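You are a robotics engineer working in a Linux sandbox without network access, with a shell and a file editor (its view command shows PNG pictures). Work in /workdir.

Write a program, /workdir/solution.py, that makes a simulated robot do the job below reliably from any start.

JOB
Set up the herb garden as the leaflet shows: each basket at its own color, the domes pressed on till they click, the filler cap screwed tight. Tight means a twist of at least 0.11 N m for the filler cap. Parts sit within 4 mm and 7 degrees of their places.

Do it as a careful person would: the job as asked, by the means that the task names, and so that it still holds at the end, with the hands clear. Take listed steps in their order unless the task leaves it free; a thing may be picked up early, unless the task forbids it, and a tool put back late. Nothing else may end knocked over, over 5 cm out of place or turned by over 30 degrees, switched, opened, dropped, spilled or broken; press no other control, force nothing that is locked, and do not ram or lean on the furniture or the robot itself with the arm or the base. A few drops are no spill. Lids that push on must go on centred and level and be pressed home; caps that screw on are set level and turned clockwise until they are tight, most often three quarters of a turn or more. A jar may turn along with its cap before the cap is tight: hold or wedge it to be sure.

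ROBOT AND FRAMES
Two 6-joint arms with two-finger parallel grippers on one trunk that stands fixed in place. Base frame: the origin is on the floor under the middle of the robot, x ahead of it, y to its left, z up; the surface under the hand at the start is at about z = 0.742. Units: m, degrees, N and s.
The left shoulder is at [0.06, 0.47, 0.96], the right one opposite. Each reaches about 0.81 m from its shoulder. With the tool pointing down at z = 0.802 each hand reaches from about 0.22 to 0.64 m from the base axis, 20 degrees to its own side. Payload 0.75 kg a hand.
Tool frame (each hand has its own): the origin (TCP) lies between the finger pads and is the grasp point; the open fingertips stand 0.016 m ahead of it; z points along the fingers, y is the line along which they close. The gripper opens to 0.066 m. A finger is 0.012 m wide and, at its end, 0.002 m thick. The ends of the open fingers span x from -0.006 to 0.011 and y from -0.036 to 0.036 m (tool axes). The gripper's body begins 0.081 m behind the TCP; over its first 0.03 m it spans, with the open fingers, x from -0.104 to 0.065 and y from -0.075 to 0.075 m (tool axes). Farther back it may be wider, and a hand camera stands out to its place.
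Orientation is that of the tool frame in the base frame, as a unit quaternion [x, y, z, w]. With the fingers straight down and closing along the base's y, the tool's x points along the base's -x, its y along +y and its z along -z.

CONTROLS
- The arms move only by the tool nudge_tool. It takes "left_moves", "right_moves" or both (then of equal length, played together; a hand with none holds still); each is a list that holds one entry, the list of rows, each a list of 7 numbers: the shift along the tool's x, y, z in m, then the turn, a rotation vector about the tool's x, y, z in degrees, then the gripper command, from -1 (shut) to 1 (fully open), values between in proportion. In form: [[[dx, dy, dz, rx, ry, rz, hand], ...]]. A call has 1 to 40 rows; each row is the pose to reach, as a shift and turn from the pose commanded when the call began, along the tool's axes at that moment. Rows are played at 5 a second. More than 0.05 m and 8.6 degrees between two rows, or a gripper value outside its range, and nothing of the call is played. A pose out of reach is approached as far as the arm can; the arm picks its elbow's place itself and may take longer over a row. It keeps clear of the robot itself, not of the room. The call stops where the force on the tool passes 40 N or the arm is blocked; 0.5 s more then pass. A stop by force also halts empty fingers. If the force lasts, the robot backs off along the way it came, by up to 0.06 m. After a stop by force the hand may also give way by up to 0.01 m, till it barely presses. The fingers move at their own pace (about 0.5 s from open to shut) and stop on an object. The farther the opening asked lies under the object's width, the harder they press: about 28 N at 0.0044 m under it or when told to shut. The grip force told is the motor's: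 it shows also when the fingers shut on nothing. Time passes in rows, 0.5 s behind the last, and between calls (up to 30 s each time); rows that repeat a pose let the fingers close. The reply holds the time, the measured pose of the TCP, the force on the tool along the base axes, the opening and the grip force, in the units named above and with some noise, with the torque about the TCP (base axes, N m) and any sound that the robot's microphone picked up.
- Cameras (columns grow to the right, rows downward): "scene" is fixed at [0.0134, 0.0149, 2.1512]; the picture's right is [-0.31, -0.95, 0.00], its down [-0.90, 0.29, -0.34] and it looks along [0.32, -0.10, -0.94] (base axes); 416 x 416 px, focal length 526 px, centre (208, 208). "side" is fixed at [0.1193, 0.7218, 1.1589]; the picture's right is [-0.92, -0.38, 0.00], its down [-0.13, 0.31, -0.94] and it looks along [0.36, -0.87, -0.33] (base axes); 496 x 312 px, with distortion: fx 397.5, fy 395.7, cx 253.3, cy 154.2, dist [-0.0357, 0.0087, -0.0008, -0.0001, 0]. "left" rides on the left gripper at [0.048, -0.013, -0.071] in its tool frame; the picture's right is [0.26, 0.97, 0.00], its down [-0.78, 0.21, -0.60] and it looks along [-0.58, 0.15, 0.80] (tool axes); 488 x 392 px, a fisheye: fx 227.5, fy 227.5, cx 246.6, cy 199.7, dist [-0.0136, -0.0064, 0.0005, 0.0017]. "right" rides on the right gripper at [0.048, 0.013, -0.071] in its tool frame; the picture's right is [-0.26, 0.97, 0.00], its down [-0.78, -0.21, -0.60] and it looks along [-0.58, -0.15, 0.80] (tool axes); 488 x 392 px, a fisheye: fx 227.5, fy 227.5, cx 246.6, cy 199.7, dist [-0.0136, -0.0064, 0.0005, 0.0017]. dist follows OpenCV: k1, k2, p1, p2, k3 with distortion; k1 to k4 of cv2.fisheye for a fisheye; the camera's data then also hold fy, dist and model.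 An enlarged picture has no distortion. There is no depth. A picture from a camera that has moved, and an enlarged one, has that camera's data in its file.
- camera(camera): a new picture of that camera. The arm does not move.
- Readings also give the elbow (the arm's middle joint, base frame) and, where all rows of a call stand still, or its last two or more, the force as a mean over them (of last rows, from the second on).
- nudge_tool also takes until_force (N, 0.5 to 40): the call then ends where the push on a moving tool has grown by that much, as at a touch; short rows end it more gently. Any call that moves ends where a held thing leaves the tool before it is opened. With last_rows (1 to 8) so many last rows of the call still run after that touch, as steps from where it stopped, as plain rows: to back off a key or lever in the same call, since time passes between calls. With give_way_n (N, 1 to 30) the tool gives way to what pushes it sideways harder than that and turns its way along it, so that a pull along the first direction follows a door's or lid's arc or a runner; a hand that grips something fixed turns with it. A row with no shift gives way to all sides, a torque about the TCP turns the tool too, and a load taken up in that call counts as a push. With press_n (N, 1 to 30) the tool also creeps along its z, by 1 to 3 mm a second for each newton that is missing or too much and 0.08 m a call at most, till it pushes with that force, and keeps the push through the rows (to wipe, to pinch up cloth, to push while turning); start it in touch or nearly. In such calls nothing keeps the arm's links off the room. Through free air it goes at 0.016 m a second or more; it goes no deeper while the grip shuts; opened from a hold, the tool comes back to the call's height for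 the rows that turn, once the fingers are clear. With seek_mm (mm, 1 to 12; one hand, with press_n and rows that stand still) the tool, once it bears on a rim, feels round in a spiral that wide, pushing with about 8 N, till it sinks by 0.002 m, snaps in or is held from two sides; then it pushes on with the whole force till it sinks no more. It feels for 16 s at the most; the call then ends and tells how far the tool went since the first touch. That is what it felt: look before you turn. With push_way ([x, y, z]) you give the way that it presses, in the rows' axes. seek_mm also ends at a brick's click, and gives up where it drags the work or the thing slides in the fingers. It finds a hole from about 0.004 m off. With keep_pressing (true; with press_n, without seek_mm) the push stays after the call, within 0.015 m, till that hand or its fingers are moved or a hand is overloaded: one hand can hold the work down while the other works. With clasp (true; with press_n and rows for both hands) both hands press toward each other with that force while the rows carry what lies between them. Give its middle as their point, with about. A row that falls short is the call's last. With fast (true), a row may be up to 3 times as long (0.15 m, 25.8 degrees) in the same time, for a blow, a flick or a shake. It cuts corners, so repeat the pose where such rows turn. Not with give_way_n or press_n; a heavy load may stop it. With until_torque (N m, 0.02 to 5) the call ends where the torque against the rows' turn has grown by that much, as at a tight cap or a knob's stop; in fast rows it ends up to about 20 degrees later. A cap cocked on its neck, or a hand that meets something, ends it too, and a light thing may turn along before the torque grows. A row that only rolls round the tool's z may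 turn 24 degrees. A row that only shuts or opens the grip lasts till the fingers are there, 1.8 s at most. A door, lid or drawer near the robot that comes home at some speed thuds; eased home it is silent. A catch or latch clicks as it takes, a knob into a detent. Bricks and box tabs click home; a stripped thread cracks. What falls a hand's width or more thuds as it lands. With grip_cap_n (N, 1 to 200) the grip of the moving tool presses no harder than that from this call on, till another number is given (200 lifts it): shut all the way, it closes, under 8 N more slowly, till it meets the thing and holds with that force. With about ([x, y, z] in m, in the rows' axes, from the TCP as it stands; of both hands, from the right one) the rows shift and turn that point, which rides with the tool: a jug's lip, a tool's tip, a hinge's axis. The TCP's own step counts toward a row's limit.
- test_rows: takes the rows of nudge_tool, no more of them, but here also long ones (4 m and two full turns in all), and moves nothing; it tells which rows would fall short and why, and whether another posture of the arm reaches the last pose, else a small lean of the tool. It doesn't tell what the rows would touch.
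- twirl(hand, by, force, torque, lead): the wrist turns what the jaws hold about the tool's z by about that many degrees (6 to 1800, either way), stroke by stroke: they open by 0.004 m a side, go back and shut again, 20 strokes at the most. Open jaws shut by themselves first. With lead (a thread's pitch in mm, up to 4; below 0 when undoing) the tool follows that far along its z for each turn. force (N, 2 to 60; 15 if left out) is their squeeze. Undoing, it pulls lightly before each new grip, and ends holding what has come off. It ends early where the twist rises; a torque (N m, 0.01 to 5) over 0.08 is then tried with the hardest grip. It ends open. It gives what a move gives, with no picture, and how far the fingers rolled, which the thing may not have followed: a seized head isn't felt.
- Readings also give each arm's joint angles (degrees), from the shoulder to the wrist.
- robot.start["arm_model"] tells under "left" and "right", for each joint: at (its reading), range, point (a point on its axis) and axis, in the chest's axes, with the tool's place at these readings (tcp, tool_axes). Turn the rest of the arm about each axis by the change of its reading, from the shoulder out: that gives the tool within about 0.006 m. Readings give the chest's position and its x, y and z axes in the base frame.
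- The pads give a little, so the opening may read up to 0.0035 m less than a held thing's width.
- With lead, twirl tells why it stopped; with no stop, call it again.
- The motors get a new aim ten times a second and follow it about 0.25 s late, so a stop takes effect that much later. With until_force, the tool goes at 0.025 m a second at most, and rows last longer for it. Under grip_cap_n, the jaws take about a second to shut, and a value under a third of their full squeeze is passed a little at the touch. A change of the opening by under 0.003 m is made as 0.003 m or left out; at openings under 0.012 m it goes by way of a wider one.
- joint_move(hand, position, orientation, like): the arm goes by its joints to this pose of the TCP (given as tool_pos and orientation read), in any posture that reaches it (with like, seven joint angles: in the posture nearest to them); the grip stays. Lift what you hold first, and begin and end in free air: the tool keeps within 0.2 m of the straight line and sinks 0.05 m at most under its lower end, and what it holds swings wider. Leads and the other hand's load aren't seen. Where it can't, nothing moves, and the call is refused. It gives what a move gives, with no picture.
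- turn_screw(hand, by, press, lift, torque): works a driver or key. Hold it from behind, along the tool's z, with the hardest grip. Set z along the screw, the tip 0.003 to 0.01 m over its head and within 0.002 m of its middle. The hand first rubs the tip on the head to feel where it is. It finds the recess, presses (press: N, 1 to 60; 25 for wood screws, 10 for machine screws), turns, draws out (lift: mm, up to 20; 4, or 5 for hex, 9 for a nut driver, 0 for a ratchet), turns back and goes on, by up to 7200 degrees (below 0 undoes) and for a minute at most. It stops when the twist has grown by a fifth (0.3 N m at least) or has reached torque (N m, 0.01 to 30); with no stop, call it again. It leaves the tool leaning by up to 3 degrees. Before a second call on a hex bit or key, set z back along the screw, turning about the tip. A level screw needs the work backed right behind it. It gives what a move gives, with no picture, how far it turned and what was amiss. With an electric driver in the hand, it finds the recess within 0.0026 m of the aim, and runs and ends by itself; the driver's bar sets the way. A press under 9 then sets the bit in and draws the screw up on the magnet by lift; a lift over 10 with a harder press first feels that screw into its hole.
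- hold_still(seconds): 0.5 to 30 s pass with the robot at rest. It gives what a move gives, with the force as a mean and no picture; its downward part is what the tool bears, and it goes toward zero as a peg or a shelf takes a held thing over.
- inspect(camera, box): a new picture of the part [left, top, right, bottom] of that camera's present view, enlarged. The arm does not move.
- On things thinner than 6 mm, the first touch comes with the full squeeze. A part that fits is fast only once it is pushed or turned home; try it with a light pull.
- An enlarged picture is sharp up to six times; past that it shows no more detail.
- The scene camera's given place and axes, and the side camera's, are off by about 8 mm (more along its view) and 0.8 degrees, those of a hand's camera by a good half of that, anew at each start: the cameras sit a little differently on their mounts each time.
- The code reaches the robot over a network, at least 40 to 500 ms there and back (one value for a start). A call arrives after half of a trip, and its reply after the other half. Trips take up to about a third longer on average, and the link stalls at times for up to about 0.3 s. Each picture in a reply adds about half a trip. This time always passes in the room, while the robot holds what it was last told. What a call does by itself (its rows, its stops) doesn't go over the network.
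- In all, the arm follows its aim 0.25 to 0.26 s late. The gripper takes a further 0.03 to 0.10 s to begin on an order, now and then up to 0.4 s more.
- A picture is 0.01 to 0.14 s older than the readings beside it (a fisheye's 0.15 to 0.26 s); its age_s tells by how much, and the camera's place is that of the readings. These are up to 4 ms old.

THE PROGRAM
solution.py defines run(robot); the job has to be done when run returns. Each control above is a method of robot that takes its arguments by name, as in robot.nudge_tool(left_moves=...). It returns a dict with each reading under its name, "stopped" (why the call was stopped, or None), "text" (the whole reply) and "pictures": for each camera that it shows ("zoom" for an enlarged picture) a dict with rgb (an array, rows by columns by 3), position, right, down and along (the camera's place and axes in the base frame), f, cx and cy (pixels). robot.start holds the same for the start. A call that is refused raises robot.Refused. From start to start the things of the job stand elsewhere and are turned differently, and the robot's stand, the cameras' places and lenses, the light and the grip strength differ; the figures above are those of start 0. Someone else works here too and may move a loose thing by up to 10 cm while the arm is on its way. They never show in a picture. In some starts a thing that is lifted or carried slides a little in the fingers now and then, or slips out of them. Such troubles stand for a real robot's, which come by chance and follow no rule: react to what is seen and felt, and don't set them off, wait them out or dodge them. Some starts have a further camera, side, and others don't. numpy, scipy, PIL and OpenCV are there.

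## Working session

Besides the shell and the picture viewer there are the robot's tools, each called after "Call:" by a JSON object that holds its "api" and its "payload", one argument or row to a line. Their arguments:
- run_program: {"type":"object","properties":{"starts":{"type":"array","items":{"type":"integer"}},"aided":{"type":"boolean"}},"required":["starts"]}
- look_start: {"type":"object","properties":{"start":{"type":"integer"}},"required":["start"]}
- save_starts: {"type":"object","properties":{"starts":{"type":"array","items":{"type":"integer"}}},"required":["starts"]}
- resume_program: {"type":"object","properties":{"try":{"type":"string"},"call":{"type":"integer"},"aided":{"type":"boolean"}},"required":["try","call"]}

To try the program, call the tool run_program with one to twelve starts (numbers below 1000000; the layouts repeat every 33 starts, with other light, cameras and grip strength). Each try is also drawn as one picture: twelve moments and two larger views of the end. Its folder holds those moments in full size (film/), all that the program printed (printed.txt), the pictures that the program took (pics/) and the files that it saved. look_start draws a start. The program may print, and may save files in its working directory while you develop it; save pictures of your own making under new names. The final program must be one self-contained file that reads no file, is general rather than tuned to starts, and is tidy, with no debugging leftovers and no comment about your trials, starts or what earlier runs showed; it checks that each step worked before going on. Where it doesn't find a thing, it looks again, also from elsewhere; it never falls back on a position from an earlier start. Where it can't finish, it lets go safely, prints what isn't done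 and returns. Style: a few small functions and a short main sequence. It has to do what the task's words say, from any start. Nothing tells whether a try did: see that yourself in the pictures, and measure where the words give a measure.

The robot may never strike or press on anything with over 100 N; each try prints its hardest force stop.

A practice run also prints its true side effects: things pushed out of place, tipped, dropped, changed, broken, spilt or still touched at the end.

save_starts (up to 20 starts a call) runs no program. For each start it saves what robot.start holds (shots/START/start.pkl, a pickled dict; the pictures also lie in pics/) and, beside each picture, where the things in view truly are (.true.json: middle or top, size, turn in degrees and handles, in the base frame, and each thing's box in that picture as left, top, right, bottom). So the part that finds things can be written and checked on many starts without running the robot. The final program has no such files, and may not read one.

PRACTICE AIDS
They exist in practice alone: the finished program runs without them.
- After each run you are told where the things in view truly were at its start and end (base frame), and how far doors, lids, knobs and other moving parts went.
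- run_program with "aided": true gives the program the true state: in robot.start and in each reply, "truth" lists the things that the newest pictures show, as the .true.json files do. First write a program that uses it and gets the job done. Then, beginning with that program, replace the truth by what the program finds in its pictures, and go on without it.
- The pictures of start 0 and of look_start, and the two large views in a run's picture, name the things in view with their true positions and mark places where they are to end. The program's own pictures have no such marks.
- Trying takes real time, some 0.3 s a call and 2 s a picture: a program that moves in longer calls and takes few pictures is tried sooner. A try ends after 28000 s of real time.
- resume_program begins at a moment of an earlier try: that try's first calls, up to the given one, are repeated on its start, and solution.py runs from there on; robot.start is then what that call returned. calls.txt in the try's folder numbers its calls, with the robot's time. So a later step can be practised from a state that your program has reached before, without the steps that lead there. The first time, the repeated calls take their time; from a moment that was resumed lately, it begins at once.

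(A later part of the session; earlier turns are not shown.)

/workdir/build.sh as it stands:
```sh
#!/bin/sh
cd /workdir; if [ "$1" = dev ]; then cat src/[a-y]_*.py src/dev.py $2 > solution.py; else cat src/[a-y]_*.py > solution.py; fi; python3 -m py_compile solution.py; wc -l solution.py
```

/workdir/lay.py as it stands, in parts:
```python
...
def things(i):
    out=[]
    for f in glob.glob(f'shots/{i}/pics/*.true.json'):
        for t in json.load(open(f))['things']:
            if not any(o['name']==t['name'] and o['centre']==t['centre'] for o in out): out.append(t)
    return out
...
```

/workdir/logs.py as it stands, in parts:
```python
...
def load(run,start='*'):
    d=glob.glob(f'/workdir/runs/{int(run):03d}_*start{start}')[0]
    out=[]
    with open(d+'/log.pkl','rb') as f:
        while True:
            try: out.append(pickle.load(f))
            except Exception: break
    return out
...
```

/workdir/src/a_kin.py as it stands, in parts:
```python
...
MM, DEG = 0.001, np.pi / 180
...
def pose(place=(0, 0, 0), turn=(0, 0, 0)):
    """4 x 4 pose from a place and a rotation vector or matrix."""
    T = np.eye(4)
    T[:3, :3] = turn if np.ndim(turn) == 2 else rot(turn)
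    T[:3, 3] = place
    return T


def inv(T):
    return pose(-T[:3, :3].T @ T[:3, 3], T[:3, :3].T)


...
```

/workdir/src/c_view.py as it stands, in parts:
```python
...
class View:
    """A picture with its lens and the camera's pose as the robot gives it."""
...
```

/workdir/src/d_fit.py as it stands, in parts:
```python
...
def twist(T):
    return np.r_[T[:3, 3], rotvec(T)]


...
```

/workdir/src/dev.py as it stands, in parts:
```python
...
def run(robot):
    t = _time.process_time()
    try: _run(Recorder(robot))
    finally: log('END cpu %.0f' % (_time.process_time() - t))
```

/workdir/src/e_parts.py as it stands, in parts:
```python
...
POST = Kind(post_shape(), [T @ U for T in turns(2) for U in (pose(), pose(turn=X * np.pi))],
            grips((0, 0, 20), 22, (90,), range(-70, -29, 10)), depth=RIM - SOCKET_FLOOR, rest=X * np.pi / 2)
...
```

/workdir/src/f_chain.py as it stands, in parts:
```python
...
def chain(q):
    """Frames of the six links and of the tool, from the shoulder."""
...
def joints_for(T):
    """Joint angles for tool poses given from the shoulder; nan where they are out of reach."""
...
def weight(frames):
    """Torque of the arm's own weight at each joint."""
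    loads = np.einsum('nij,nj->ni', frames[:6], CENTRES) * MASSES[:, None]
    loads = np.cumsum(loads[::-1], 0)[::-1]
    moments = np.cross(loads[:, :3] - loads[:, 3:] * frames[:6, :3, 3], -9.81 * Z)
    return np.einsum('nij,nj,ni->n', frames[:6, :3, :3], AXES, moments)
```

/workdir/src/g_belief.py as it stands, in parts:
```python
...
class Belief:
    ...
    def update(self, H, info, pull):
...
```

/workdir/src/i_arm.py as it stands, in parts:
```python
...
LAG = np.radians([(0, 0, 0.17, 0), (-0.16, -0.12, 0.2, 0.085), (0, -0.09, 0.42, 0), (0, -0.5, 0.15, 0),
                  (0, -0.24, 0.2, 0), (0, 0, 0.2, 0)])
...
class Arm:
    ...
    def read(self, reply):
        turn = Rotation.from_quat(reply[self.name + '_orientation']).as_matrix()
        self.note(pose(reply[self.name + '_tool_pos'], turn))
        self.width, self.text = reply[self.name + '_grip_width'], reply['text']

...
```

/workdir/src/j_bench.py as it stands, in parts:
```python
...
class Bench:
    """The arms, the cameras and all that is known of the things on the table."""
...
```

```bash
cd /workdir && cat src/h_map.py src/i_arm.py src/j_bench.py
```

```text
# ---------------------------------------------------------------- finding things by colour

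# Red and blue against green, and brightness, as logarithms against the table's colour: means, then spreads.
COLOURS = {'table': (0, 0, -0.05, 0.025, 0.022, 0.35), 'white': (0.09, 0.085, 0.1, 0.028, 0.028, 0.35),
           'grey': (0.06, 0.13, -0.15, 0.04, 0.045, 0.25), 'clear': (-0.03, 0.07, 0.15, 0.025, 0.022, 0.25),
           'dark': (-0.04, 0.16, -1.2, 0.11, 0.1, 0.35), 'brown': (0.41, -0.3, -1.2, 0.12, 0.2, 0.4),
           'green': (-1.2, -0.65, -0.6, 0.4, 0.22, 0.5), 'yellow': (0.28, -1.4, -0.2, 0.08, 0.4, 0.5),
           'blue': (-1.0, 0.45, -0.5, 0.35, 0.15, 0.5), 'purple': (0.87, 1.15, -1.5, 0.3, 0.35, 0.7),
           'orange': (0.76, -1.15, -0.6, 0.14, 0.35, 0.5), 'shade': (-0.07, -0.03, -0.8, 0.08, 0.06, 0.25)}
CELL, CORNER, CELLS = 2 * MM, np.array([0.1, -0.85]), np.array([500, 800])
BASE_PLATE = Shape(box(-200, 182, -650, 650, 790, 835))


def colours_of(rgb, table):
    """For each colour's name, the pixels that may have that colour."""
    light = np.log(rgb + 8) - np.log(table + 8)
    values = np.stack([light[..., 0] - light[..., 1], light[..., 2] - light[..., 1], light[..., 1]], -1)
    costs = np.array([(((values - c[:3]) / c[3:]) ** 2).sum(-1) for c in np.float32(list(COLOURS.values()))])
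    return {name: (cost < costs.min(0) + 3) & (cost <= costs[0]) & (cost < 14) for name, cost in zip(COLOURS, costs)}


class TableMap:
    """Pictures of one camera, thrown onto the table's plane and sorted by colour."""

    def __init__(self, views, table):
        self.table, self.eye, camera = table, apply(inv(table.T), views[0].T[:3, 3]), views[0].camera
        flat = CORNER + CELL * np.indices(CELLS).transpose(1, 2, 0)
        points = apply(table.T, np.dstack([flat, 0 * flat[..., 0]]))
        rgb, self.seen = np.zeros(points.shape, np.float32), np.zeros(CELLS, bool)
        for view in views:
            pixels = view.pixels(points)
            shown = view.shows(pixels, 1)
            rgb[shown], self.seen = view.sample(pixels)[shown], self.seen | shown
        if camera.parent:
            local = apply(inv(camera.parent.T), points[self.seen])
            self.seen[self.seen] = ~camera.fingers.hides(local, camera.local[:3, 3], 1.5 * MM)
        self.seen &= ~self.shadow(BASE_PLATE, inv(table.T))
        rgb = cv2.GaussianBlur(rgb, (0, 0), 0.8)
        middle = self.seen & (np.abs(flat - (0.47, 0)) < (0.2, 0.45)).all(2)
        top = middle & (rgb[..., 1] >= np.percentile(rgb[middle, 1], 30))
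        for _ in range(2):
            self.colours = colours_of(rgb, np.median(rgb[top] / rgb[top, 1:2], 0) * np.median(rgb[top, 1]))
            top = self.colours['table'] & middle
        self.bare = self.seen & (self.colours['table'] | self.colours['shade'])

    def top(self):
        """The part of the table's top that is in view."""
        bare = cv2.morphologyEx(np.uint8(self.seen & self.colours['table']), cv2.MORPH_OPEN, np.ones((7, 7)))
        outline = max(cv2.findContours(bare, cv2.RETR_EXTERNAL, cv2.CHAIN_APPROX_SIMPLE)[0], key=cv2.contourArea)
        return cv2.fillConvexPoly(0 * bare, cv2.convexHull(outline), 1)

    def cells(self, points):
        """Where points above the table appear in the map."""
        scale = self.eye[2] / np.maximum(self.eye[2] - points[..., 2:], 0.02)
        return (self.eye[:2] + scale * (points[..., :2] - self.eye[:2]) - CORNER) / CELL

    def shadow(self, shape, T, low=(0, 0), size=CELLS):
        mask = np.zeros(size, np.uint8)
        for solid in shape.solids:
            corners = (self.cells(apply(T, solid.corners)) - low)[:, ::-1]
            cv2.fillConvexPoly(mask, cv2.convexHull(np.int32(8 * corners)), 1, shift=3)
        return mask > 0

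    def match(self, shape, T, marks, reach):
        """How well the part's shadow fits the marks near the pose T, and the pose where it fits best."""
        cells = self.cells(apply(T, shape.corners()))
        low, size = np.int32(cells.min(0)) - 4, np.int32(np.ptp(cells, axis=0)) + 10
        inside = np.float32(self.shadow(shape, T, low, size))
        ring = cv2.dilate(inside, np.ones((7, 7))) - inside
        window = cv2.warpAffine(marks, np.float32([[1, 0, reach - low[1]], [0, 1, reach - low[0]]]),
                                tuple(size[::-1] + 2 * reach))
        scores = (cv2.matchTemplate(window, inside / inside.sum(), cv2.TM_CCORR)
                  - cv2.matchTemplate(np.maximum(window, 0), ring / ring.sum(), cv2.TM_CCORR))
        step = np.array(np.unravel_index(scores.argmax(), scores.shape)) - reach
        return scores.max(), pose(np.r_[step * CELL, 0]) @ T

    def candidates(self, part, others, rests, region):
        """Scores and poses on the table at which the part may be, the best first."""
        free = self.seen * cv2.dilate(region, np.ones((15, 15)))
        for other in others:
            free[self.shadow(other.kind.shape, inv(self.table.T) @ other.T)] = 0
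        free, own = cv2.erode(free, np.ones((3, 3))), self.colours[part.colour]
        marks = np.float32(free * np.where(own | self.bare, 1.0 * own - self.bare, -0.2))
        blobs = cv2.morphologyEx(free * own, cv2.MORPH_CLOSE, np.ones((3, 3)))
        _, _, stats, middles = cv2.connectedComponentsWithStats(cv2.morphologyEx(blobs, cv2.MORPH_OPEN, np.ones((3, 3))))
        shape, found = part.kind.shape, []
        area = self.shadow(shape, pose((0.45, 0, 0)) @ part.kind.rest).sum()
        for stat, middle in zip(stats[1:], middles[1:]):
            if 0.25 * area < stat[4] < 10 * area:
                reach = int(max(stat[2:4]) / 3 + 4)
                for rest in rests:
                    upright = part.kind.round and abs(rest[2, 2]) > 0.9
                    tries = [self.match(shape, self.centred(shape, T @ rest, middle[::-1]), marks, reach)
                             for T in turns(1 if upright else 48)]
                    for i, (score, T) in enumerate(tries):
                        if score >= max(0.15, tries[i - 1][0], tries[(i + 1) % len(tries)][0]):
                            found.append(self.match(shape, T, marks, reach))
        return sorted(found, key=lambda pair: -pair[0])

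    def centred(self, shape, T, cell):
        for _ in range(4):
            cells = self.cells(apply(T, shape.corners()))
            T = pose(np.r_[0.9 * CELL * (cell - (cells.max(0) + cells.min(0)) / 2), 0]) @ T
        return T


# ---------------------------------------------------------------- moving an arm

OPEN = 66 * MM
PLAY = spread(0.35, 0.1)
STIFFNESS = np.array([150, 265, 227, 80, 80, 30])
# A joint rests behind its command by so many degrees: in any case, for each N m of weight,
# for the way that it last turned, and for that way and each N m. The spreads of these follow.
LAG = np.radians([(0, 0, 0.17, 0), (-0.16, -0.12, 0.2, 0.085), (0, -0.09, 0.42, 0), (0, -0.5, 0.15, 0),
                  (0, -0.24, 0.2, 0), (0, 0, 0.2, 0)])
LAG_SPREAD = np.radians([(0.03, 0, 0.06, 0), (0.1, 0.02, 0.1, 0.02), (0.1, 0.02, 0.12, 0), (0.05, 0.1, 0.06, 0),
                         (0.05, 0.1, 0.06, 0), (0.05, 0, 0.06, 0)])


class Trouble(Exception):
    """A step did not go as planned."""


class Arm:
    def __init__(self, robot, name, belief):
        self.robot, self.name, self.side = robot, name, 1 if name == 'left' else -1
        self.foot = pose((0.06, 0.47 * self.side, 0.96))
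        self.shoulder = Frame(belief, None, self.foot, spread(1, (0.1, 0.1, 0)))
        self.joints = Joints(belief, self.shoulder)
        self.tool = Frame(belief, self.joints, pose(), PLAY)
        self.read(robot.start)
        picture = robot.start['pictures'][name]
        self.mount = inv(self.foot @ chain(self.joints.read)[6]) @ View(picture, None).given
        self.camera = Camera(robot, name, belief, self.tool, self.mount, spread((3, 3.5, 7), 0.25))
        self.lag, self.lag_cov = LAG.copy(), np.array([np.diag(row ** 2) for row in LAG_SPREAD])
        self.command, self.opening, self.squeeze, self.load = None, OPEN, 200, None

    def read(self, reply):
        turn = Rotation.from_quat(reply[self.name + '_orientation']).as_matrix()
        self.note(pose(reply[self.name + '_tool_pos'], turn))
        self.width, self.text = reply[self.name + '_grip_width'], reply['text']

    def note(self, T):
        """Takes in the tool's pose as the motors tell it."""
        q = joints_for(inv(self.foot) @ T)
        keep = np.exp(-np.linalg.norm(q - self.joints.read) ** 2 / 0.5)
        self.tool.put(self.joints, moved(pose(), keep * twist(self.tool.local)), PLAY, keep)
        self.joints.read = q
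        self.joints.shift(0)

    def shoot(self):
        view = self.camera.shoot()
        self.note(view.given @ inv(self.mount))
        self.camera.fingers = finger_shape(round(self.width / MM))
        return view

    def aim(self, T):
        """The joint readings at which the tool truly is at the pose T."""
        return joints_for(inv(self.shoulder.T @ self.joints.origin) @ T @ inv(self.tool.local)) - self.joints.zero

    def reached(self, q):
        return self.shoulder.T @ self.joints.origin @ chain(q + self.joints.zero)[6]

    def above(self, T, height, span=0.588):
        """The pose T lifted, and drawn toward the shoulder as far as it then has to be."""
        wrist = apply(raised(T, height), -HAND * Z) - self.shoulder.T[:3, 3] - self.joints.origin[:3, 3]
        excess = np.hypot(*wrist[:2]) - np.sqrt(max(span ** 2 - wrist[2] ** 2, 0.01))
        return pose(np.r_[-unit(wrist[:2]) * max(excess, 0), height]) @ T

    def reset(self):
        """Makes the commanded pose known, which all rows are reckoned from."""
        T = raised(self.foot @ chain(self.joints.read)[6], 0.015)
        self.read(self.robot.joint_move(hand=self.name, position=T[:3, 3].tolist(),
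                                        orientation=Rotation.from_matrix(T[:3, :3]).as_quat().tolist()))
        self.command = joints_for(inv(self.foot) @ T)

    def play(self, commands):
        """Sends joint commands as rows."""
        for first in range(0, len(commands), 40):
            start, batch = inv(chain(self.command)[6]), commands[first:first + 40]
            rows = [[*twist(start @ chain(q)[6]) / (1, 1, 1, DEG, DEG, DEG), 2 * self.opening / OPEN - 1] for q in batch]
            reply = self.robot.nudge_tool(grip_cap_n=self.squeeze, **{self.name + '_moves': [np.array(rows).tolist()]})
            self.read(reply)
            self.command = self.joints.read if reply['stopped'] else batch[-1]
            if reply['stopped']:
                raise Trouble(reply['stopped'])

    def follow(self, path, push=0, pace=1.0):
        """Moves along joint readings, leading each joint by its lag, and ends pressing down with push N."""
        commands, last = [self.command], self.joints.read
        for q in path:
            frames = chain(q)
            load, way = weight(frames), np.tanh((q - last) * len(path) / (0.05 * DEG))
            terms = np.column_stack([np.ones(6), load, way, way * np.abs(load)])
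            lead = (self.lag * terms).sum(1)
            commands += [last + lead, q + lead]
            last, stride = q, q - last
        commands.append(commands[-1] - push * jacobian(frames)[2] / STIFFNESS)
        self.play(timed(np.array(commands), pace))
        return terms * (np.abs(stride) > 0.4 * DEG)[:, None]

    def learn(self, terms):
        """Improves the lags from where a move through free air has ended."""
        miss = np.clip(self.command - self.joints.read - (self.lag * terms).sum(1), -DEG, DEG)
        for lag, cov, term, error in zip(self.lag, self.lag_cov, terms, miss):
            cov[0, 0] += (0.015 * DEG) ** 2
            gain = cov @ term / (term @ cov @ term + (0.17 * DEG) ** 2)
            lag += gain * error
            cov -= np.outer(gain, term @ cov)

    def line(self, T, push=0, pace=0.5):
        start = self.tool.T
        step = twist(inv(start) @ T)
        count = int(max(np.linalg.norm(step[:3]) / 0.012, np.linalg.norm(step[3:]) / 0.1)) + 1
        path = self.aim(np.array([moved(start, step * (k + 1) / count) for k in range(count)]))
        if not ((path > LOWEST) & (path < HIGHEST)).all():
            raise Trouble('out of reach')
        return self.follow(path, push, pace)

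    def grip(self, opening, squeeze=200):
        self.opening, self.squeeze = min(opening, OPEN), squeeze
        self.play([self.command] * 3)


def timed(path, pace):
    """Rows along a path of joint commands that start and end gently and keep to the limits of a row."""
    poses = [chain(q)[6] for q in path]
    steps = np.array([twist(inv(a) @ b) for a, b in zip(poses, poses[1:])])
    lengths = np.max([np.linalg.norm(steps[:, :3], axis=1) / 0.042, np.linalg.norm(steps[:, 3:], axis=1) / (8 * DEG),
                      np.abs(np.diff(path, axis=0)).max(1) / (12 * DEG)], 0)
    count = int(lengths.sum() / pace) + 3
    speeds = np.minimum(np.minimum(np.arange(count) + 1, count - np.arange(count)) / 3, 1)
    marks = np.r_[np.cumsum(speeds) / speeds.sum(), 1] * lengths.sum()
    return np.column_stack([np.interp(marks, np.r_[0, np.cumsum(lengths)], joint) for joint in path.T])


# ---------------------------------------------------------------- the work place

HERBS = ('green', 'yellow', 'blue', 'purple', 'orange')


class Bench:
    """The arms, the cameras and all that is known of the things on the table."""

    def __init__(self, robot):
        self.belief = belief = Belief()
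        self.table = Frame(belief, None, pose(0.742 * Z), spread((0, 0, 8), (0.1, 0.1, 0)))
        self.scene = Camera(robot, 'scene', belief, None, View(robot.start['pictures']['scene'], None).given,
                            spread((6, 6, 12), 0.6))
        self.arms = [Arm(robot, name, belief) for name in ('left', 'right')]
        self.parts, self.top = [], np.zeros(CELLS, np.uint8)
        self.leaflet, self.tank = self.add('leaflet', LEAFLET, 'white'), self.add('tank', TANK, 'white')
        self.deck, self.lamp = self.add('deck', DECK, 'dark'), self.add('lamp', LAMP, 'white')
        self.post = self.add('post', POST, 'grey')
        self.baskets = {colour: self.add(colour + ' basket', BASKET, colour) for colour in HERBS}
        self.cap, self.pump = self.add('filler cap', CAP, 'blue'), self.add('pump', PUMP, 'dark')
        self.sponges = [self.add('sponge', SPONGE, 'brown') for _ in HERBS]
        self.domes = [self.add('dome', DOME, 'clear') for _ in HERBS]
        for arm in self.arms:
            fingers = finger_shape(round(arm.width / MM))
            self.accept(self.fit(View(robot.start['pictures'][arm.name], arm.camera), arm.tool, lambda T: fingers.edges))

    def add(self, name, kind, colour):
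        self.parts.append(Part(self.belief, name, kind, colour))
        return self.parts[-1]

    def known(self, *but):
        return [part for part in self.parts if part.parent and part not in but]

    def edges(self, view, part, T):
        """The edge points of a part that can be seen when T is its pose in the camera."""
        eye, shape = inv(T)[:3, 3], part.kind.shape
        edges = shape.seen_from(eye)
        edges = edges[view.shows(view.project(apply(T, edges[:, :3]))) & ~shape.hides(edges[:, :3], eye, -0.15 * MM)]
        screens = [(other.kind.shape, inv(other.T) @ part.T, -0.3 * MM)
                   for other in self.known(part) if other.kind is not DOME]
        for screen, U, margin in screens + [(view.camera.fingers, view.camera.local @ view.aim @ T, 0.8 * MM)]:
            edges = edges[~screen.hides(apply(U, edges[:, :3]), apply(U, eye), margin)]
        return edges

    def fit(self, view, frame, edges_at=None):
        H = carry(inv(frame.T)) @ (frame.slope() - view.camera.slope())
        guess = inv(view.T) @ frame.T
        fit = Fit(view, edges_at or (lambda T: self.edges(view, frame, T)), guess, H @ self.belief.cov @ H.T)
        fit.H, fit.step = H, twist(inv(guess) @ fit.T)
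        return fit

    def accept(self, fit, least=0.55):
        if fit.share > least:
            self.belief.update(fit.H, fit.info, fit.pull + fit.info @ fit.step)
        return fit.share > least

    def observe(self, view, part):
        return self.accept(self.fit(view, part))

    def orient(self, view):
        """Finds a hand camera's pose from all known parts at once, while its arm's errors are unknown."""
        def edges_at(T):
            rows = [(self.edges(view, part, T @ part.local), part.local) for part in self.known()]
            return np.vstack([np.column_stack([apply(U, e[:, :3]), e[:, 3:6] @ U[:3, :3].T, e[:, 6:9] @ U[:3, :3].T,
                                               e[:, 9]]) for e, U in rows])
        fit, cov = self.fit(view, self.table, edges_at), self.belief.cov.copy()
        found = self.accept(fit)
        self.belief.cov += 0.03 * (cov - self.belief.cov)
        return found

    def find(self, views, parts):
        """Looks for these parts all over the table, as far as the pictures of one camera show it."""
        chart = TableMap(views, self.table)
        self.top |= chart.top()
        for part in parts:
            best, least = None, 0.9
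            for score, T in chart.candidates(part, self.known(part), [part.kind.rest], self.top)[:4]:
                part.attach(self.table, (4, 4, 0.1), (0.1, 0.1, 5), self.table.T @ T)
                view = max(views, key=lambda v: v.margin(apply(part.T, part.kind.shape.corners())))
                fit = self.fit(view, part)
                if fit.share > 0.5 and score + fit.share > least:
                    best, least = (T, fit), score + fit.share
            part.put(None, pose(), spread(0, 0))
            if best:
                part.attach(self.table, (4, 4, 0.1), (0.1, 0.1, 5), self.table.T @ best[0])
                part.slide(30, 0)
                self.accept(best[1], 0)

    def survey(self, parts):
        """Looks for these parts with the scene camera."""
        whole = self.scene.shoot()
        ground = whole.pixels([(x, y, 0.74) for x in np.linspace(0.25, 0.7, 5) for y in np.linspace(-0.6, 0.45, 10)])
        middles = np.unique(np.clip(np.round(4 * ground / whole.size), 1, 3), axis=0) * whole.size / 4
        self.find([self.scene.zoom(middle, whole.size[0] / 4) for middle in middles], parts)

    def room(self, points, things):
        """How far points are from the table, the robot's base plate and these shapes at their poses."""
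        gaps = np.minimum(points[..., 2] - self.table.T[2, 3], BASE_PLATE.distance(points) - 0.01)
        low, high = points.reshape(-1, 3).min(0) - 0.03, points.reshape(-1, 3).max(0) + 0.03
        for shape, T in things:
            corners = apply(T, shape.corners())
            if (corners.max(0) > low).all() and (corners.min(0) < high).all():
                gaps = np.minimum(gaps, shape.distance(apply(inv(T), points)))
        return gaps

    def things(self, *but):
        return [(part.kind.shape, part.T) for part in self.known(*but)]

    def hand_room(self, tools, width, things):
        """Room around the gripper at these poses; more is asked for the farther from the fingertips."""
        dots = gripper_shape(round(min(width, OPEN) / MM)).dots
        return (self.room(spread_out(tools, dots), things) - 0.04 * (TIP[2] - dots[:, 2])).min(-1)


def spread_out(poses, points):
    return points @ poses[..., :3, :3].swapaxes(-1, -2) + poses[..., None, :3, 3]
```

```bash
cd /workdir && cat src/k_plan.py src/l_look.py src/y_main.py src/dev.py lib.py logs.py mont.py lay.py
```

```text
# ---------------------------------------------------------------- choosing grips and ways

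SPARE = 10 * MM


def strain(arm, tools):
    """How awkward these tool poses are for the arm; infinite where it cannot work there."""
    waist, shoulder, elbow, forearm, wrist, roll = np.moveaxis(arm.aim(tools), -1, 0) / DEG
    able = ((np.abs(waist) < 120) & (shoulder < 66) & (elbow > 33) & (elbow < 165) & (np.abs(forearm) < 140)
            & (wrist > 18) & (wrist < 120) & (np.abs(roll) < 163))
    cost = ((np.maximum(60 - elbow, 0) / 12) ** 2 + (np.maximum(40 - wrist, 0) / 15) ** 2
            + (forearm / 100) ** 2 + (roll / 200) ** 2)
    return np.where(able, cost, np.inf)


def hold_costs(bench, tools, rise):
    """Cost for each arm of working at these tool poses and of rising from them."""
    tilt = np.arccos(np.clip(-tools[..., 2, 2], -1, 1)) / DEG
    sight = np.arccos(np.clip(-tools[..., 2, :3] @ (-0.58, 0, 0.8), -1, 1)) / DEG
    cost = (tilt / 25) ** 2 + (np.maximum(sight - 65, 0) / 12) ** 2
    return np.array([cost + (strain(arm, tools) + strain(arm, raised(tools, rise))) / 2 for arm in bench.arms])


def options(bench, part, T, rise, grips=None):
    """Tool poses, by grip and turn, for the part at the pose T, and their costs for each arm."""
    grips = grips or part.kind.grips
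    tools = T @ part.kind.alike @ np.array([grip.T for grip in grips])[:, None]
    costs, things = hold_costs(bench, tools, rise), bench.things(part)
    for i, grip in enumerate(grips):
        able = np.isfinite(costs[:, i]).any(0)
        if able.any():
            room = bench.hand_room(tools[i, able], grip.width + SPARE, things)
            costs[:, i, able] += np.where(room > 0, 4 * np.exp(-np.abs(room) / (3 * MM)), np.inf) + grip.cost
    return tools, costs


def cheapest(costs):
    return np.unravel_index(costs.argmin(), costs.shape)


def stopovers(bench, part):
    """Poses on free places of the table where the part could be put down for a new grip."""
    inside = cv2.erode(bench.top, np.ones((21, 21)))
    poses = [T @ part.kind.rest for T in turns(1 if part.kind.round else 16)]
    places = np.array([pose((x, y, 0)) for x in np.arange(0.24, 0.6, 0.025) for y in np.arange(-0.5, 0.45, 0.025)])
    poses = (places[:, None] @ poses).reshape(-1, 4, 4)
    cells = np.int32((spread_out(poses, 0.6 * part.kind.shape.corners())[..., :2] - CORNER) / CELL)
    return bench.table.T @ poses[inside[cells[..., 0], cells[..., 1]].all(1)]


def plan(bench, part, goal):
    """Arm, grip and tool pose for taking the part, and a stopover if that grip cannot bring it to its goal."""
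    tools, taking = options(bench, part, part.T, 0.03)
    leaving = options(bench, part, goal, part.kind.depth + 0.01)[1].min(2)
    costs, stop = taking + leaving[..., None], None
    if costs.min() > 9:
        poses = stopovers(bench, part)
        holds = part.kind.alike[::3 if part.kind.round else 1] @ np.array([grip.T for grip in part.kind.grips])[:, None]
        between = np.array([hold_costs(bench, poses[:, None] @ hold, 0.03).min(2) for hold in holds]).transpose(2, 1, 0)
        rough = (taking.min(2) + between).min((1, 2)) + (between + leaving).min((1, 2))
        free = (poses[i] for i in np.argsort(rough) if rough[i] + 5 < costs.min() and has_room(bench, part, poses[i]))
        for T in islice(free, 12):
            between = options(bench, part, T, 0.03)[1].min(2)
            total = taking + between[..., None] + (between + leaving).min() + 5
            if total.min() < costs.min():
                costs, stop = total, T
    if np.isinf(costs.min()):
        raise Trouble('no grip reaches both the part and its place')
    arm, grip, turn = cheapest(costs)
    return bench.arms[arm], part.kind.grips[grip], tools[grip, turn], stop


def has_room(bench, part, T):
    shape = part.kind.shape
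    return all(min(other.distance(apply(inv(U) @ T, shape.dots)).min(), shape.distance(apply(inv(T) @ U, other.dots)).min())
               > 0.015 for other, U in bench.things(part) + [(BASE_PLATE, pose(-0.05 * Z))])


def way_room(bench, arm, path):
    tools, things = np.array([arm.reached(q) for q in path]), bench.things(arm.load)
    room = bench.hand_room(tools, max(arm.width, arm.opening), things)
    if arm.load:
        room = np.minimum(room, bench.room(spread_out(tools @ arm.load.local, arm.load.kind.shape.dots), things).min(1))
    return room


def travel(bench, arm, goal):
    """Takes the tool through free air to a pose: up, across and down."""
    start, best = arm.tool.T, (np.inf, None)
    for height, span in product((0, 0.03, 0.06, 0.1, 0.15, 0.2), (0.588, 0.5, 0.42)):
        top = max(start[2, 3], goal[2, 3]) + height
        up, down = [arm.aim(np.array([arm.above(T, h) for h in np.linspace(0, top - T[2, 3], int((top - T[2, 3]) / 0.025) + 2)]
                                     + [arm.above(T, top - T[2, 3], span)])) for T in (start, goal)]
        across = np.linspace(up[-1], down[-1], int(np.abs(up[-1] - down[-1]).max() / (4 * DEG)) + 2)
        path = np.vstack([up, across, down[::-1]])
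        path = path[1:][np.abs(np.diff(path, axis=0)).max(1) > 1e-6]
        if len(path) == 0:
            return
        if ((path > LOWEST) & (path < HIGHEST)).all():
            room, places = way_room(bench, arm, np.vstack([up[0], path])), np.array([arm.reached(q) for q in path])
            ends = [gap + 0.3 * np.linalg.norm((places - T)[:, :2, 3], axis=1) - MM for gap, T in ((min(room[0], 0), start), (room[-1], goal))]
            lack = (np.minimum(np.min(ends, 0), 0.022) - room[1:]).max()
            best = min(best, (lack, path), key=lambda pair: pair[0])
            if lack < 0:
                break
    if best[0] > 0.015:
        raise Trouble('no free way')
    arm.learn(arm.follow(best[1]))


def park(bench, arm):
    home = pose((0.21, 0.58 * arm.side, 1.08), Z * 0.6 * arm.side) @ pose(turn=Y * np.pi)
    if np.linalg.norm((arm.tool.T - home)[:3, 3]) > 0.03:
        travel(bench, arm, home)


def call_up(bench, arm):
    """Clears the way for this arm."""
    for other in bench.arms:
        if other is not arm:
            park(bench, other)


# ---------------------------------------------------------------- looking around

def viewpoint(arm, target, heading, tilt, distance):
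    """A tool pose that has the target before the fingers; the heading counts from the way out from the shoulder."""
    out = target - arm.foot[:3, 3]
    T = pose(target, Z * (np.arctan2(out[1], out[0]) + heading * DEG)) @ pose(turn=Y * (180 - tilt) * DEG)
    return arm.above(T @ pose(distance * np.array([0.2, 0, -1])), 0, 0.56)


def calibrate(bench, arm):
    """Learns the arm's errors from views of the parts in several postures."""
    tank = bench.tank.T[:3, 3]
    near = np.array([0.38, 0.3 * arm.side, tank[2]])
    oriented = False
    for target, heading, tilt, distance in ((tank, 0, 0, 0.24), (near, 0, 0, 0.2), (near, 70 * arm.side, -15, 0.16),
                                            (tank, 50 * arm.side, 20, 0.2), (tank, -30 * arm.side, 25, 0.18)):
        travel(bench, arm, viewpoint(arm, target, heading, tilt, distance))
        view = arm.shoot()
        oriented = oriented or bench.orient(view)
        if oriented:
            for part in bench.known():
                if np.linalg.norm((part.T - view.T)[:3, 3]) < 0.42:
                    bench.observe(view, part)
    if not oriented:
        raise Trouble(f'the {arm.name} camera does not show the parts')
    park(bench, arm)


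def search_table(bench, parts):
    """Finds these parts anew: from above, and where that fails with the hands' cameras."""
    call_up(bench, None)
    for part in parts:
        part.parent = None
    bench.survey(parts)
    for arm in bench.arms[::-1]:
        for x, y in ((0.3, 0.58), (0.55, 0.55), (0.6, 0.25), (0.45, 0.05), (0.24, 0.15), (0.26, 0.35)):
            missing = [part for part in parts if not part.parent]
            if missing and not arm.load:
                travel(bench, arm, viewpoint(arm, np.array([x, y * arm.side, bench.table.T[2, 3]]), 0, -10, 0.24))
                bench.find([arm.shoot()], missing)
        park(bench, arm)


def look_around(bench):
    for arm in bench.arms:
        arm.reset()
        arm.line(arm.above(arm.tool.T, max(1.03 - arm.tool.T[2, 3], 0.01)))
    call_up(bench, None)
    bench.survey(bench.parts)
    for arm in bench.arms:
        calibrate(bench, arm)
    missing = [part for part in bench.parts if not part.parent]
    if missing:
        search_table(bench, missing)


def run(robot):
    bench = Bench(robot)
    look_around(bench)


import pickle as _pickle, time as _time
np.set_printoptions(precision=2, suppress=True, linewidth=220)
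_LOG = open('dev.txt', 'w', buffering=1); _NOW = {'t': 0, 'n': 0, 'p': 0}
def log(*a): print('%4d %4.0f p%d' % (_NOW['n'], _NOW['t'], _NOW['p']), *a, file=_LOG)
class Recorder:
    """dev only: logs every call and reply"""
    def __init__(self, robot):
        self._r = robot; self.start = robot.start; self.Refused = robot.Refused
        self._f = open('log.pkl', 'wb')
        _pickle.dump(('start', {}, robot.start), self._f)
    def __getattr__(self, name):
        def call(**kw):
            r = getattr(self._r, name)(**kw)
            _NOW['n'] += 1; _NOW['t'] = r.get('t', _NOW['t']); _NOW['p'] += bool(r.get('pictures')); _NOW['r'] = r
            if r.get('truth'): _NOW['truth'] = r['truth']
            _pickle.dump((name, kw, r), self._f); self._f.flush()
            if not r.get('pictures'):
                for l in r['text'].split('\n'):
                    if l and not l.startswith(('t:', 'left_', 'right_', 'chest', 'left joints', 'right joints')): log('   TEXT', l)
            return r
        return call
_U6 = np.array([MM] * 3 + [DEG] * 3); _FITS = open('fits.pkl', 'wb')
def _wrap(owner, name, after):
    f = owner[name] if isinstance(owner, dict) else getattr(owner, name)
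    def g(*a, **k):
        r = f(*a, **k); after(r, *a, **k); return r
    owner.__setitem__(name, g) if isinstance(owner, dict) else setattr(owner, name, g)
def _fit(r, bench, view, frame, *a):
    if r.count:
        log('   fit', view.camera.name, getattr(frame, 'name', '-'), '%.2f' % r.share, r.count, 'sur %.1f' % r.surprise, r.step / _U6)
        _pickle.dump((view.number, getattr(frame, 'name', '-'), r.share, r.pixels, r.found), _FITS); _FITS.flush()
_wrap(Bench, 'fit', _fit)
_wrap(View, '__init__', lambda r, v, *a: setattr(v, 'number', _NOW['p']))
_wrap(Arm, 'line', lambda r, arm, T, *a, **k: log('   line', arm.name, 'miss', (arm.tool.T - T)[:3, 3] / MM, rotvec(arm.tool.T @ inv(T)) / DEG, 'F', _NOW['r'][arm.name + '_wrist_force'], 'w %.1f' % (arm.width / MM), a, k))
_wrap(globals(), 'travel', lambda r, b, arm, T: log('   travel', arm.name, T[:3, 3], 'miss', (arm.tool.T - T)[:3, 3] / MM, 'q', (arm.joints.read / DEG).round()))
_wrap(globals(), 'plan', lambda r, b, part, goal: log('PLAN', part.name, part.T[:2, 3], r[0].name, 'tilt %.0f' % (np.arctan2(-r[2][2, 0], -r[2][2, 2]) / DEG), 'width', r[1].width, 'stop', None if r[3] is None else r[3][:2, 3]))
def _state(r, b, *a):
    for arm in b.arms: log('ARM', arm.name, arm.joints.zero / DEG, np.sqrt(np.diag(b.belief.cov)[arm.joints.slot]) / DEG, twist(inv(arm.foot) @ arm.shoulder.T) / _U6)
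    log('table', twist(b.table.T) / _U6, 'missing', [p.name for p in b.parts if not p.parent])
    _pickle.dump([(p.name, p.T if p.parent else None) for p in b.parts], open('found.pkl', 'wb'))
_wrap(globals(), 'look_around', _state)
_run = run
def run(robot):
    t = _time.process_time()
    try: _run(Recorder(robot))
    finally: log('END cpu %.0f' % (_time.process_time() - t))
import os; os.environ["OPENBLAS_NUM_THREADS"]="1"; os.environ["OMP_NUM_THREADS"]="1"
import glob as _g, sys, pickle, logs, mont
for _f in sorted(_g.glob('/workdir/src/[a-y]_*.py')): exec(compile(open(_f).read(),_f,'exec'))
np.set_printoptions(precision=2,suppress=True,linewidth=220)
def toolpose(r,a): return pose(r[a+'_tool_pos'],Rotation.from_quat(r[a+'_orientation']).as_matrix())
def draw(v,items,scale=2):
    im=cv2.resize(v.rgb[:,:,::-1].astype(np.uint8),None,fx=scale,fy=scale,interpolation=cv2.INTER_CUBIC)
    for px,col in items:
        for p in px: cv2.circle(im,tuple(int(a) for a in ((p+0.5)*scale-0.5)*16),14,col,-1,cv2.LINE_AA,4)
    return im
U6=np.array([MM]*3+[DEG]*3)
import pickle, glob
def load(run,start='*'):
    d=glob.glob(f'/workdir/runs/{int(run):03d}_*start{start}')[0]
    out=[]
    with open(d+'/log.pkl','rb') as f:
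        while True:
            try: out.append(pickle.load(f))
            except Exception: break
    return out
def pics(L):
    """(note, kw, picture, last readings, truth)"""
    out=[]; note=(None,{}); last=L[0][2]
    for n,kw,r in L[1:]:
        if n.startswith('note:'): note=(n[5:],kw); continue
        if 'left_tool_pos' in r: last=r
        for p in r.get('pictures',{}).values(): out.append((note[0],note[1],p,last,r.get('truth')))
    return out
import sys, cv2, numpy as np
def mont(files, out, cols=3, size=None, scale=1):
    ims=[]
    for f in files:
        im=cv2.imread(f) if isinstance(f,str) else f
        if size: im=cv2.resize(im,size,interpolation=cv2.INTER_CUBIC)
        elif scale!=1: im=cv2.resize(im,None,fx=scale,fy=scale,interpolation=cv2.INTER_CUBIC)
        if isinstance(f,str): cv2.putText(im,f.split('/')[-1][:-4],(3,14),0,0.5,(0,0,255),1)
        ims.append(im)
    h=max(i.shape[0] for i in ims); w=max(i.shape[1] for i in ims)
    rows=(len(ims)+cols-1)//cols
    M=np.zeros((rows*h,min(cols,len(ims))*w,3),np.uint8)
    for k,i in enumerate(ims):
        M[k//cols*h:k//cols*h+i.shape[0],k%cols*w:k%cols*w+i.shape[1]]=i
    cv2.imwrite(out,M)
if __name__=='__main__':
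    mont(sys.argv[4:],sys.argv[1],int(sys.argv[2]),scale=float(sys.argv[3]))
import json, glob, pickle, numpy as np
def things(i):
    out=[]
    for f in glob.glob(f'shots/{i}/pics/*.true.json'):
        for t in json.load(open(f))['things']:
            if not any(o['name']==t['name'] and o['centre']==t['centre'] for o in out): out.append(t)
    return out
if __name__=='__main__':
  for i in range(33):
    T=things(i)
    g=lambda n:[t for t in T if n in t['name']]
    s=pickle.load(open(f'shots/{i}/start.pkl','rb'))
    f=lambda t:'(%.2f %5.2f %4d)'%(t['centre'][0],t['centre'][1],t['yaw'])
    print('%2d'%i,len(T),'side' in s['pictures'],g('tank')[0]['foot_top_z'][0],'tank',f(g('tank')[0]),'deck',f(g('deck')[0]),'pump',f(g('pump')[0]),'post',f(g('post')[0]),g('post')[0]['foot_top_z'][1]-g('post')[0]['foot_top_z'][0]>0.019,'lamp',f(g('grow')[0]),'cap',f(g('cap')[0]))
  print(set(t['name']+str(t['size'])+str(t['tilt']) for i in range(33) for t in things(i)))
```

View /workdir/start0/pics/000_scene.png

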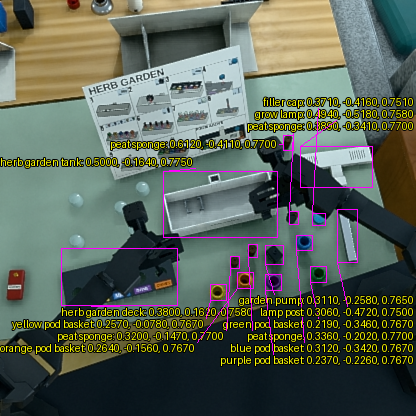

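```bash
cd /workdir && python3 - <<'E'
import lay, json
for t in lay.things(0): print(json.dumps(t)[:260])
import pickle
g=pickle.load(open('geo1.pkl','rb')); print(type(g), len(g))
import numpy as np
np.set_printoptions(precision=3,suppress=True,linewidth=200)
OB=g[1]
print(list(OB.keys())[:30] if hasattr(OB,'keys') else type(OB))
E
cat t.py | head -40; ls runs
```

```text
{"name": "herb garden tank", "centre": [0.5, -0.164, 0.775], "size": [0.3, 0.135, 0.066], "yaw": -95.0, "tilt": 0, "foot_top_z": [0.742, 0.808], "box": [204, 136, 294, 204]}
{"name": "garden pump", "centre": [0.311, -0.258, 0.765], "size": [0.04, 0.03, 0.046], "yaw": -159.0, "tilt": 0, "foot_top_z": [0.742, 0.788], "box": [319, 157, 336, 176]}
{"name": "herb garden deck", "centre": [0.38, 0.162, 0.758], "size": [0.3, 0.11, 0.031], "yaw": -94.0, "tilt": 0, "foot_top_z": [0.742, 0.773], "box": [163, 206, 296, 308]}
{"name": "green pod basket", "centre": [0.219, -0.346, 0.767], "size": [0.042, 0.04, 0.05], "yaw": -82.0, "tilt": 0, "foot_top_z": [0.742, 0.792], "box": [360, 149, 375, 170]}
{"name": "peat sponge", "centre": [0.336, -0.202, 0.77], "size": [0.024, 0.024, 0.056], "yaw": -164.0, "tilt": 0, "foot_top_z": [0.742, 0.798], "box": [309, 159, 319, 171]}
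{"name": "yellow pod basket", "centre": [0.257, -0.078, 0.767], "size": [0.042, 0.04, 0.05], "yaw": -111.0, "tilt": 0, "foot_top_z": [0.742, 0.792], "box": [325, 184, 344, 209]}
{"name": "peat sponge", "centre": [0.32, -0.147, 0.77], "size": [0.024, 0.024, 0.056], "yaw": -79.0, "tilt": 0, "foot_top_z": [0.742, 0.798], "box": [310, 167, 320, 191]}
{"name": "blue pod basket", "centre": [0.312, -0.342, 0.767], "size": [0.042, 0.04, 0.05], "yaw": 9.0, "tilt": 0, "foot_top_z": [0.742, 0.792], "box": [327, 146, 342, 165]}
{"name": "peat sponge", "centre": [0.389, -0.341, 0.77], "size": [0.024, 0.024, 0.056], "yaw": 112.0, "tilt": 0, "foot_top_z": [0.742, 0.798], "box": [304, 141, 312, 161]}
{"name": "purple pod basket", "centre": [0.237, -0.226, 0.767], "size": [0.042, 0.04, 0.05], "yaw": -102.0, "tilt": 0, "foot_top_z": [0.742, 0.792], "box": [346, 163, 363, 185]}
{"name": "peat sponge", "centre": [0.281, -0.576, 0.77], "size": [0.024, 0.024, 0.056], "yaw": 72.0, "tilt": 0, "foot_top_z": [0.742, 0.798], "box": [354, 125, 362, 143]}
{"name": "orange pod basket", "centre": [0.264, -0.156, 0.767], "size": [0.042, 0.04, 0.05], "yaw": -14.0, "tilt": 0, "foot_top_z": [0.742, 0.792], "box": [329, 171, 347, 187]}
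{"name": "peat sponge", "centre": [0.612, -0.411, 0.77], "size": [0.024, 0.024, 0.056], "yaw": 19.0, "tilt": 0, "foot_top_z": [0.742, 0.798], "box": [243, 127, 251, 144]}
{"name": "lamp post", "centre": [0.306, -0.472, 0.75], "size": [0.022, 0.016, 0.16], "yaw": -102.0, "tilt": 90, "foot_top_z": [0.742, 0.758], "box": [320, 140, 370, 155]}
{"name": "grow lamp", "centre": [0.494, -0.518, 0.758], "size": [0.22, 0.117, 0.031], "yaw": 79.0, "tilt": 1, "foot_top_z": [0.742, 0.774], "box": [267, 125, 309, 143]}
{"name": "filler cap", "centre": [0.371, -0.416, 0.751], "size": [0.033, 0.033, 0.017], "yaw": 23.0, "tilt": 0, "foot_top_z": [0.742, 0.759], "box": [314, 147, 324, 155]}
<class 'tuple'> 3
[0, 5, 8, 2]
from lib import *
import lay,time
ims=[]
COL=dict(table=(120,160,120),white=(255,255,255),grey=(200,150,150),clear=(255,255,0),dark=(60,60,60),brown=(20,60,120),green=(0,200,0),yellow=(0,255,255),blue=(255,80,0),purple=(200,0,160),orange=(0,140,255))
for st in (0,5,8,2,1,9,11,26):
    p=logs.pics(logs.load(6,st))[0][2] if st in (0,5,8,2) else pickle.load(open(f'shots/{st}/start.pkl','rb'))['pictures']['scene']
    B=Belief(); table=Frame(B,None,pose((0,0,.74)),spread((0,0,8),0)); cam=Camera(None,'scene',B,None,View(p,None).given,spread(8,.8)); t0=time.time(); m=TableMap([View(p,cam)],table); t1=time.time()
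    im=np.zeros((*CELLS,3),np.uint8)
    for k in ('table','grey','white','clear','dark','brown','green','yellow','blue','purple','orange'): im[m.colours[k]&m.seen]=COL[k]
    parts=[Part(B,*a) for a in [('leaflet',LEAFLET,'white'),('tank',TANK,'white'),('deck',DECK,'dark'),('lamp',LAMP,'white'),('post',POST,'grey')]+[(c,BASKET,c) for c in 'green yellow blue purple orange'.split()]+[('cap',CAP,'blue'),('pump',PUMP,'dark')]+[('sp',SPONGE,'brown')]*5+[('dome',DOME,'clear')]*5]; o=[]
    for q in parts:
        c=m.candidates(q,[a for a in parts if a.parent],[q.kind.rest]); o.append(q.name[:4]+' '+'/'.join('%d'%(100*a[0]) for a in c[:2]))
        if c: q.put(table,c[0][1],spread(1,1)); cv2.drawContours(im,cv2.findContours(np.uint8(m.shadow(q.kind.shape,q.local)),0,1)[0],-1,(0,0,255),1)
    print(st,'%.1f %.1f'%(t1-t0,time.time()-t1),*o); ims.append(im[::-1,::-1].copy())
mont.mont(ims,'v/a.png',3,scale=.75)
003_start2
004_start2
005_start2
006_start0
006_start2
006_start5
006_start8
007_start0
007_start5
008_start0
008_start5
```

```bash
cd /workdir && cat > mock.py <<'E'
"""kinematic mock: ideal arms, faked perception"""
import os; os.environ["OPENBLAS_NUM_THREADS"]="1"; os.environ["OMP_NUM_THREADS"]="1"
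import glob, sys, pickle, lay, time, traceback
for _f in sorted(glob.glob('/workdir/src/[a-y]_*.py')): exec(compile(open(_f).read(),_f,'exec'))
np.set_printoptions(precision=2,suppress=True,linewidth=220)
def truth_poses(things):
    out={}
    for t in things:
        n=t['name']; key={'herb garden tank':'tank','garden pump':'pump','herb garden deck':'deck','peat sponge':'sponge','lamp post':'post','grow lamp':'lamp','filler cap':'filler cap'}.get(n,n.replace(' pod',''))
        T=pose((*t['centre'][:2],t['foot_top_z'][0]),Z*t['yaw']*DEG)
        if key=='tank': T=T@pose((0,-.0125,0))
        if key=='post': T=T@POST.rest
        out.setdefault(key,[]).append(T)
    return out
class Mock:
    class Refused(Exception): pass
    def __init__(self,i):
        self.start=pickle.load(open(f'/workdir/shots/{i}/start.pkl','rb')); s=self.start; self.t=0; self.n=0; self.p=0
        self.cmd={a:pose(s[a+'_tool_pos'],Rotation.from_quat(s[a+'_orientation']).as_matrix()) for a in ('left','right')}
        self.mount={a:inv(self.cmd[a])@View(s['pictures'][a],None).given for a in self.cmd}
        self.foot={a:pose((.06,y,.96)) for a,y in (('left',.47),('right',-.47))}
        self.q={a:joints_for(inv(self.foot[a])@self.cmd[a]) for a in self.cmd}; self.w={a:.066 for a in self.cmd}; self.stop_w={a:0 for a in self.cmd}
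    def T(self,a): return self.foot[a]@chain(self.q[a])[6]
    def go(self,a,T):
        c=joints_for(inv(self.foot[a])@T); assert np.isfinite(c).all(),'command out of reach'
        g=weight(chain(c)); mid=c-LAG[:,0]-LAG[:,1]*g; band=LAG[:,2]+LAG[:,3]*abs(g)
        self.q[a]=np.clip(self.q[a],mid-band,mid+band); self.cmd[a]=T
    def reply(self):
        r={'stopped':None,'text':'','t':self.t}; self.n+=1
        for a in self.cmd:
            T=self.T(a); r.update({a+'_tool_pos':T[:3,3].round(4).tolist(),a+'_orientation':Rotation.from_matrix(T[:3,:3]).as_quat().round(3).tolist(),a+'_grip_width':max(self.w[a],self.stop_w[a]),a+'_wrist_force':[0,0,0],a+'_torque':[0,0,0]})
        return r
    def nudge_tool(self,**k):
        for a in self.cmd:
            if a+'_moves' in k:
                S=self.cmd[a]; last=pose(); assert len(k[a+'_moves'][0])<=40
                for row in k[a+'_moves'][0]:
                    D=pose(row[:3],np.radians(row[3:6])); d=twist(inv(last)@D); last=D
                    if np.linalg.norm(d[:3])>.05 or np.linalg.norm(d[3:])>8.6*DEG or abs(row[6])>1: raise self.Refused(str(d))
                    self.go(a,S@D); self.w[a]=.033*(row[6]+1); self.t+=.2
        self.t+=.8; return self.reply()
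    def joint_move(self,hand,position,orientation): self.go(hand,pose(position,Rotation.from_quat(orientation).as_matrix())); return self.reply()
    def camera(self,camera):
        p=dict(self.start['pictures'][camera]); self.p+=1; self.t+=.4
        if camera in self.cmd:
            C=self.T(camera)@self.mount[camera]; p.update(position=C[:3,3],right=C[:3,0],down=C[:3,1],along=C[:3,2])
        return {'pictures':{camera:p},'text':''}
    def inspect(self,camera,box): return {'pictures':{'zoom':self.camera(camera)['pictures'][camera]},'text':''}
if __name__=='__main__':
    exec(open('/workdir/mock_patch.py').read())
    for i in map(int,sys.argv[1:]):
        R=Mock(i); TR=truth_poses(lay.things(i)); t0=time.time(); LAYOUT=i
        try: run(R)
        except Exception: traceback.print_exc(limit=-3)
        print('layout',i,'t %.0f calls %d pics %d cpu %.0f'%(R.t,R.n,R.p,time.time()-t0))
E
cat > mock_patch.py <<'E'
Bench.orient=lambda s,v: True
Bench.observe=lambda s,v,p: True
E
python3 mock.py 0 2>&1 | tail -20
```

```text
layout 0 t 103 calls 28 pics 36 cpu 11
```

```bash
cd /workdir && ./build.sh dev
```

```text
1302 solution.py
```

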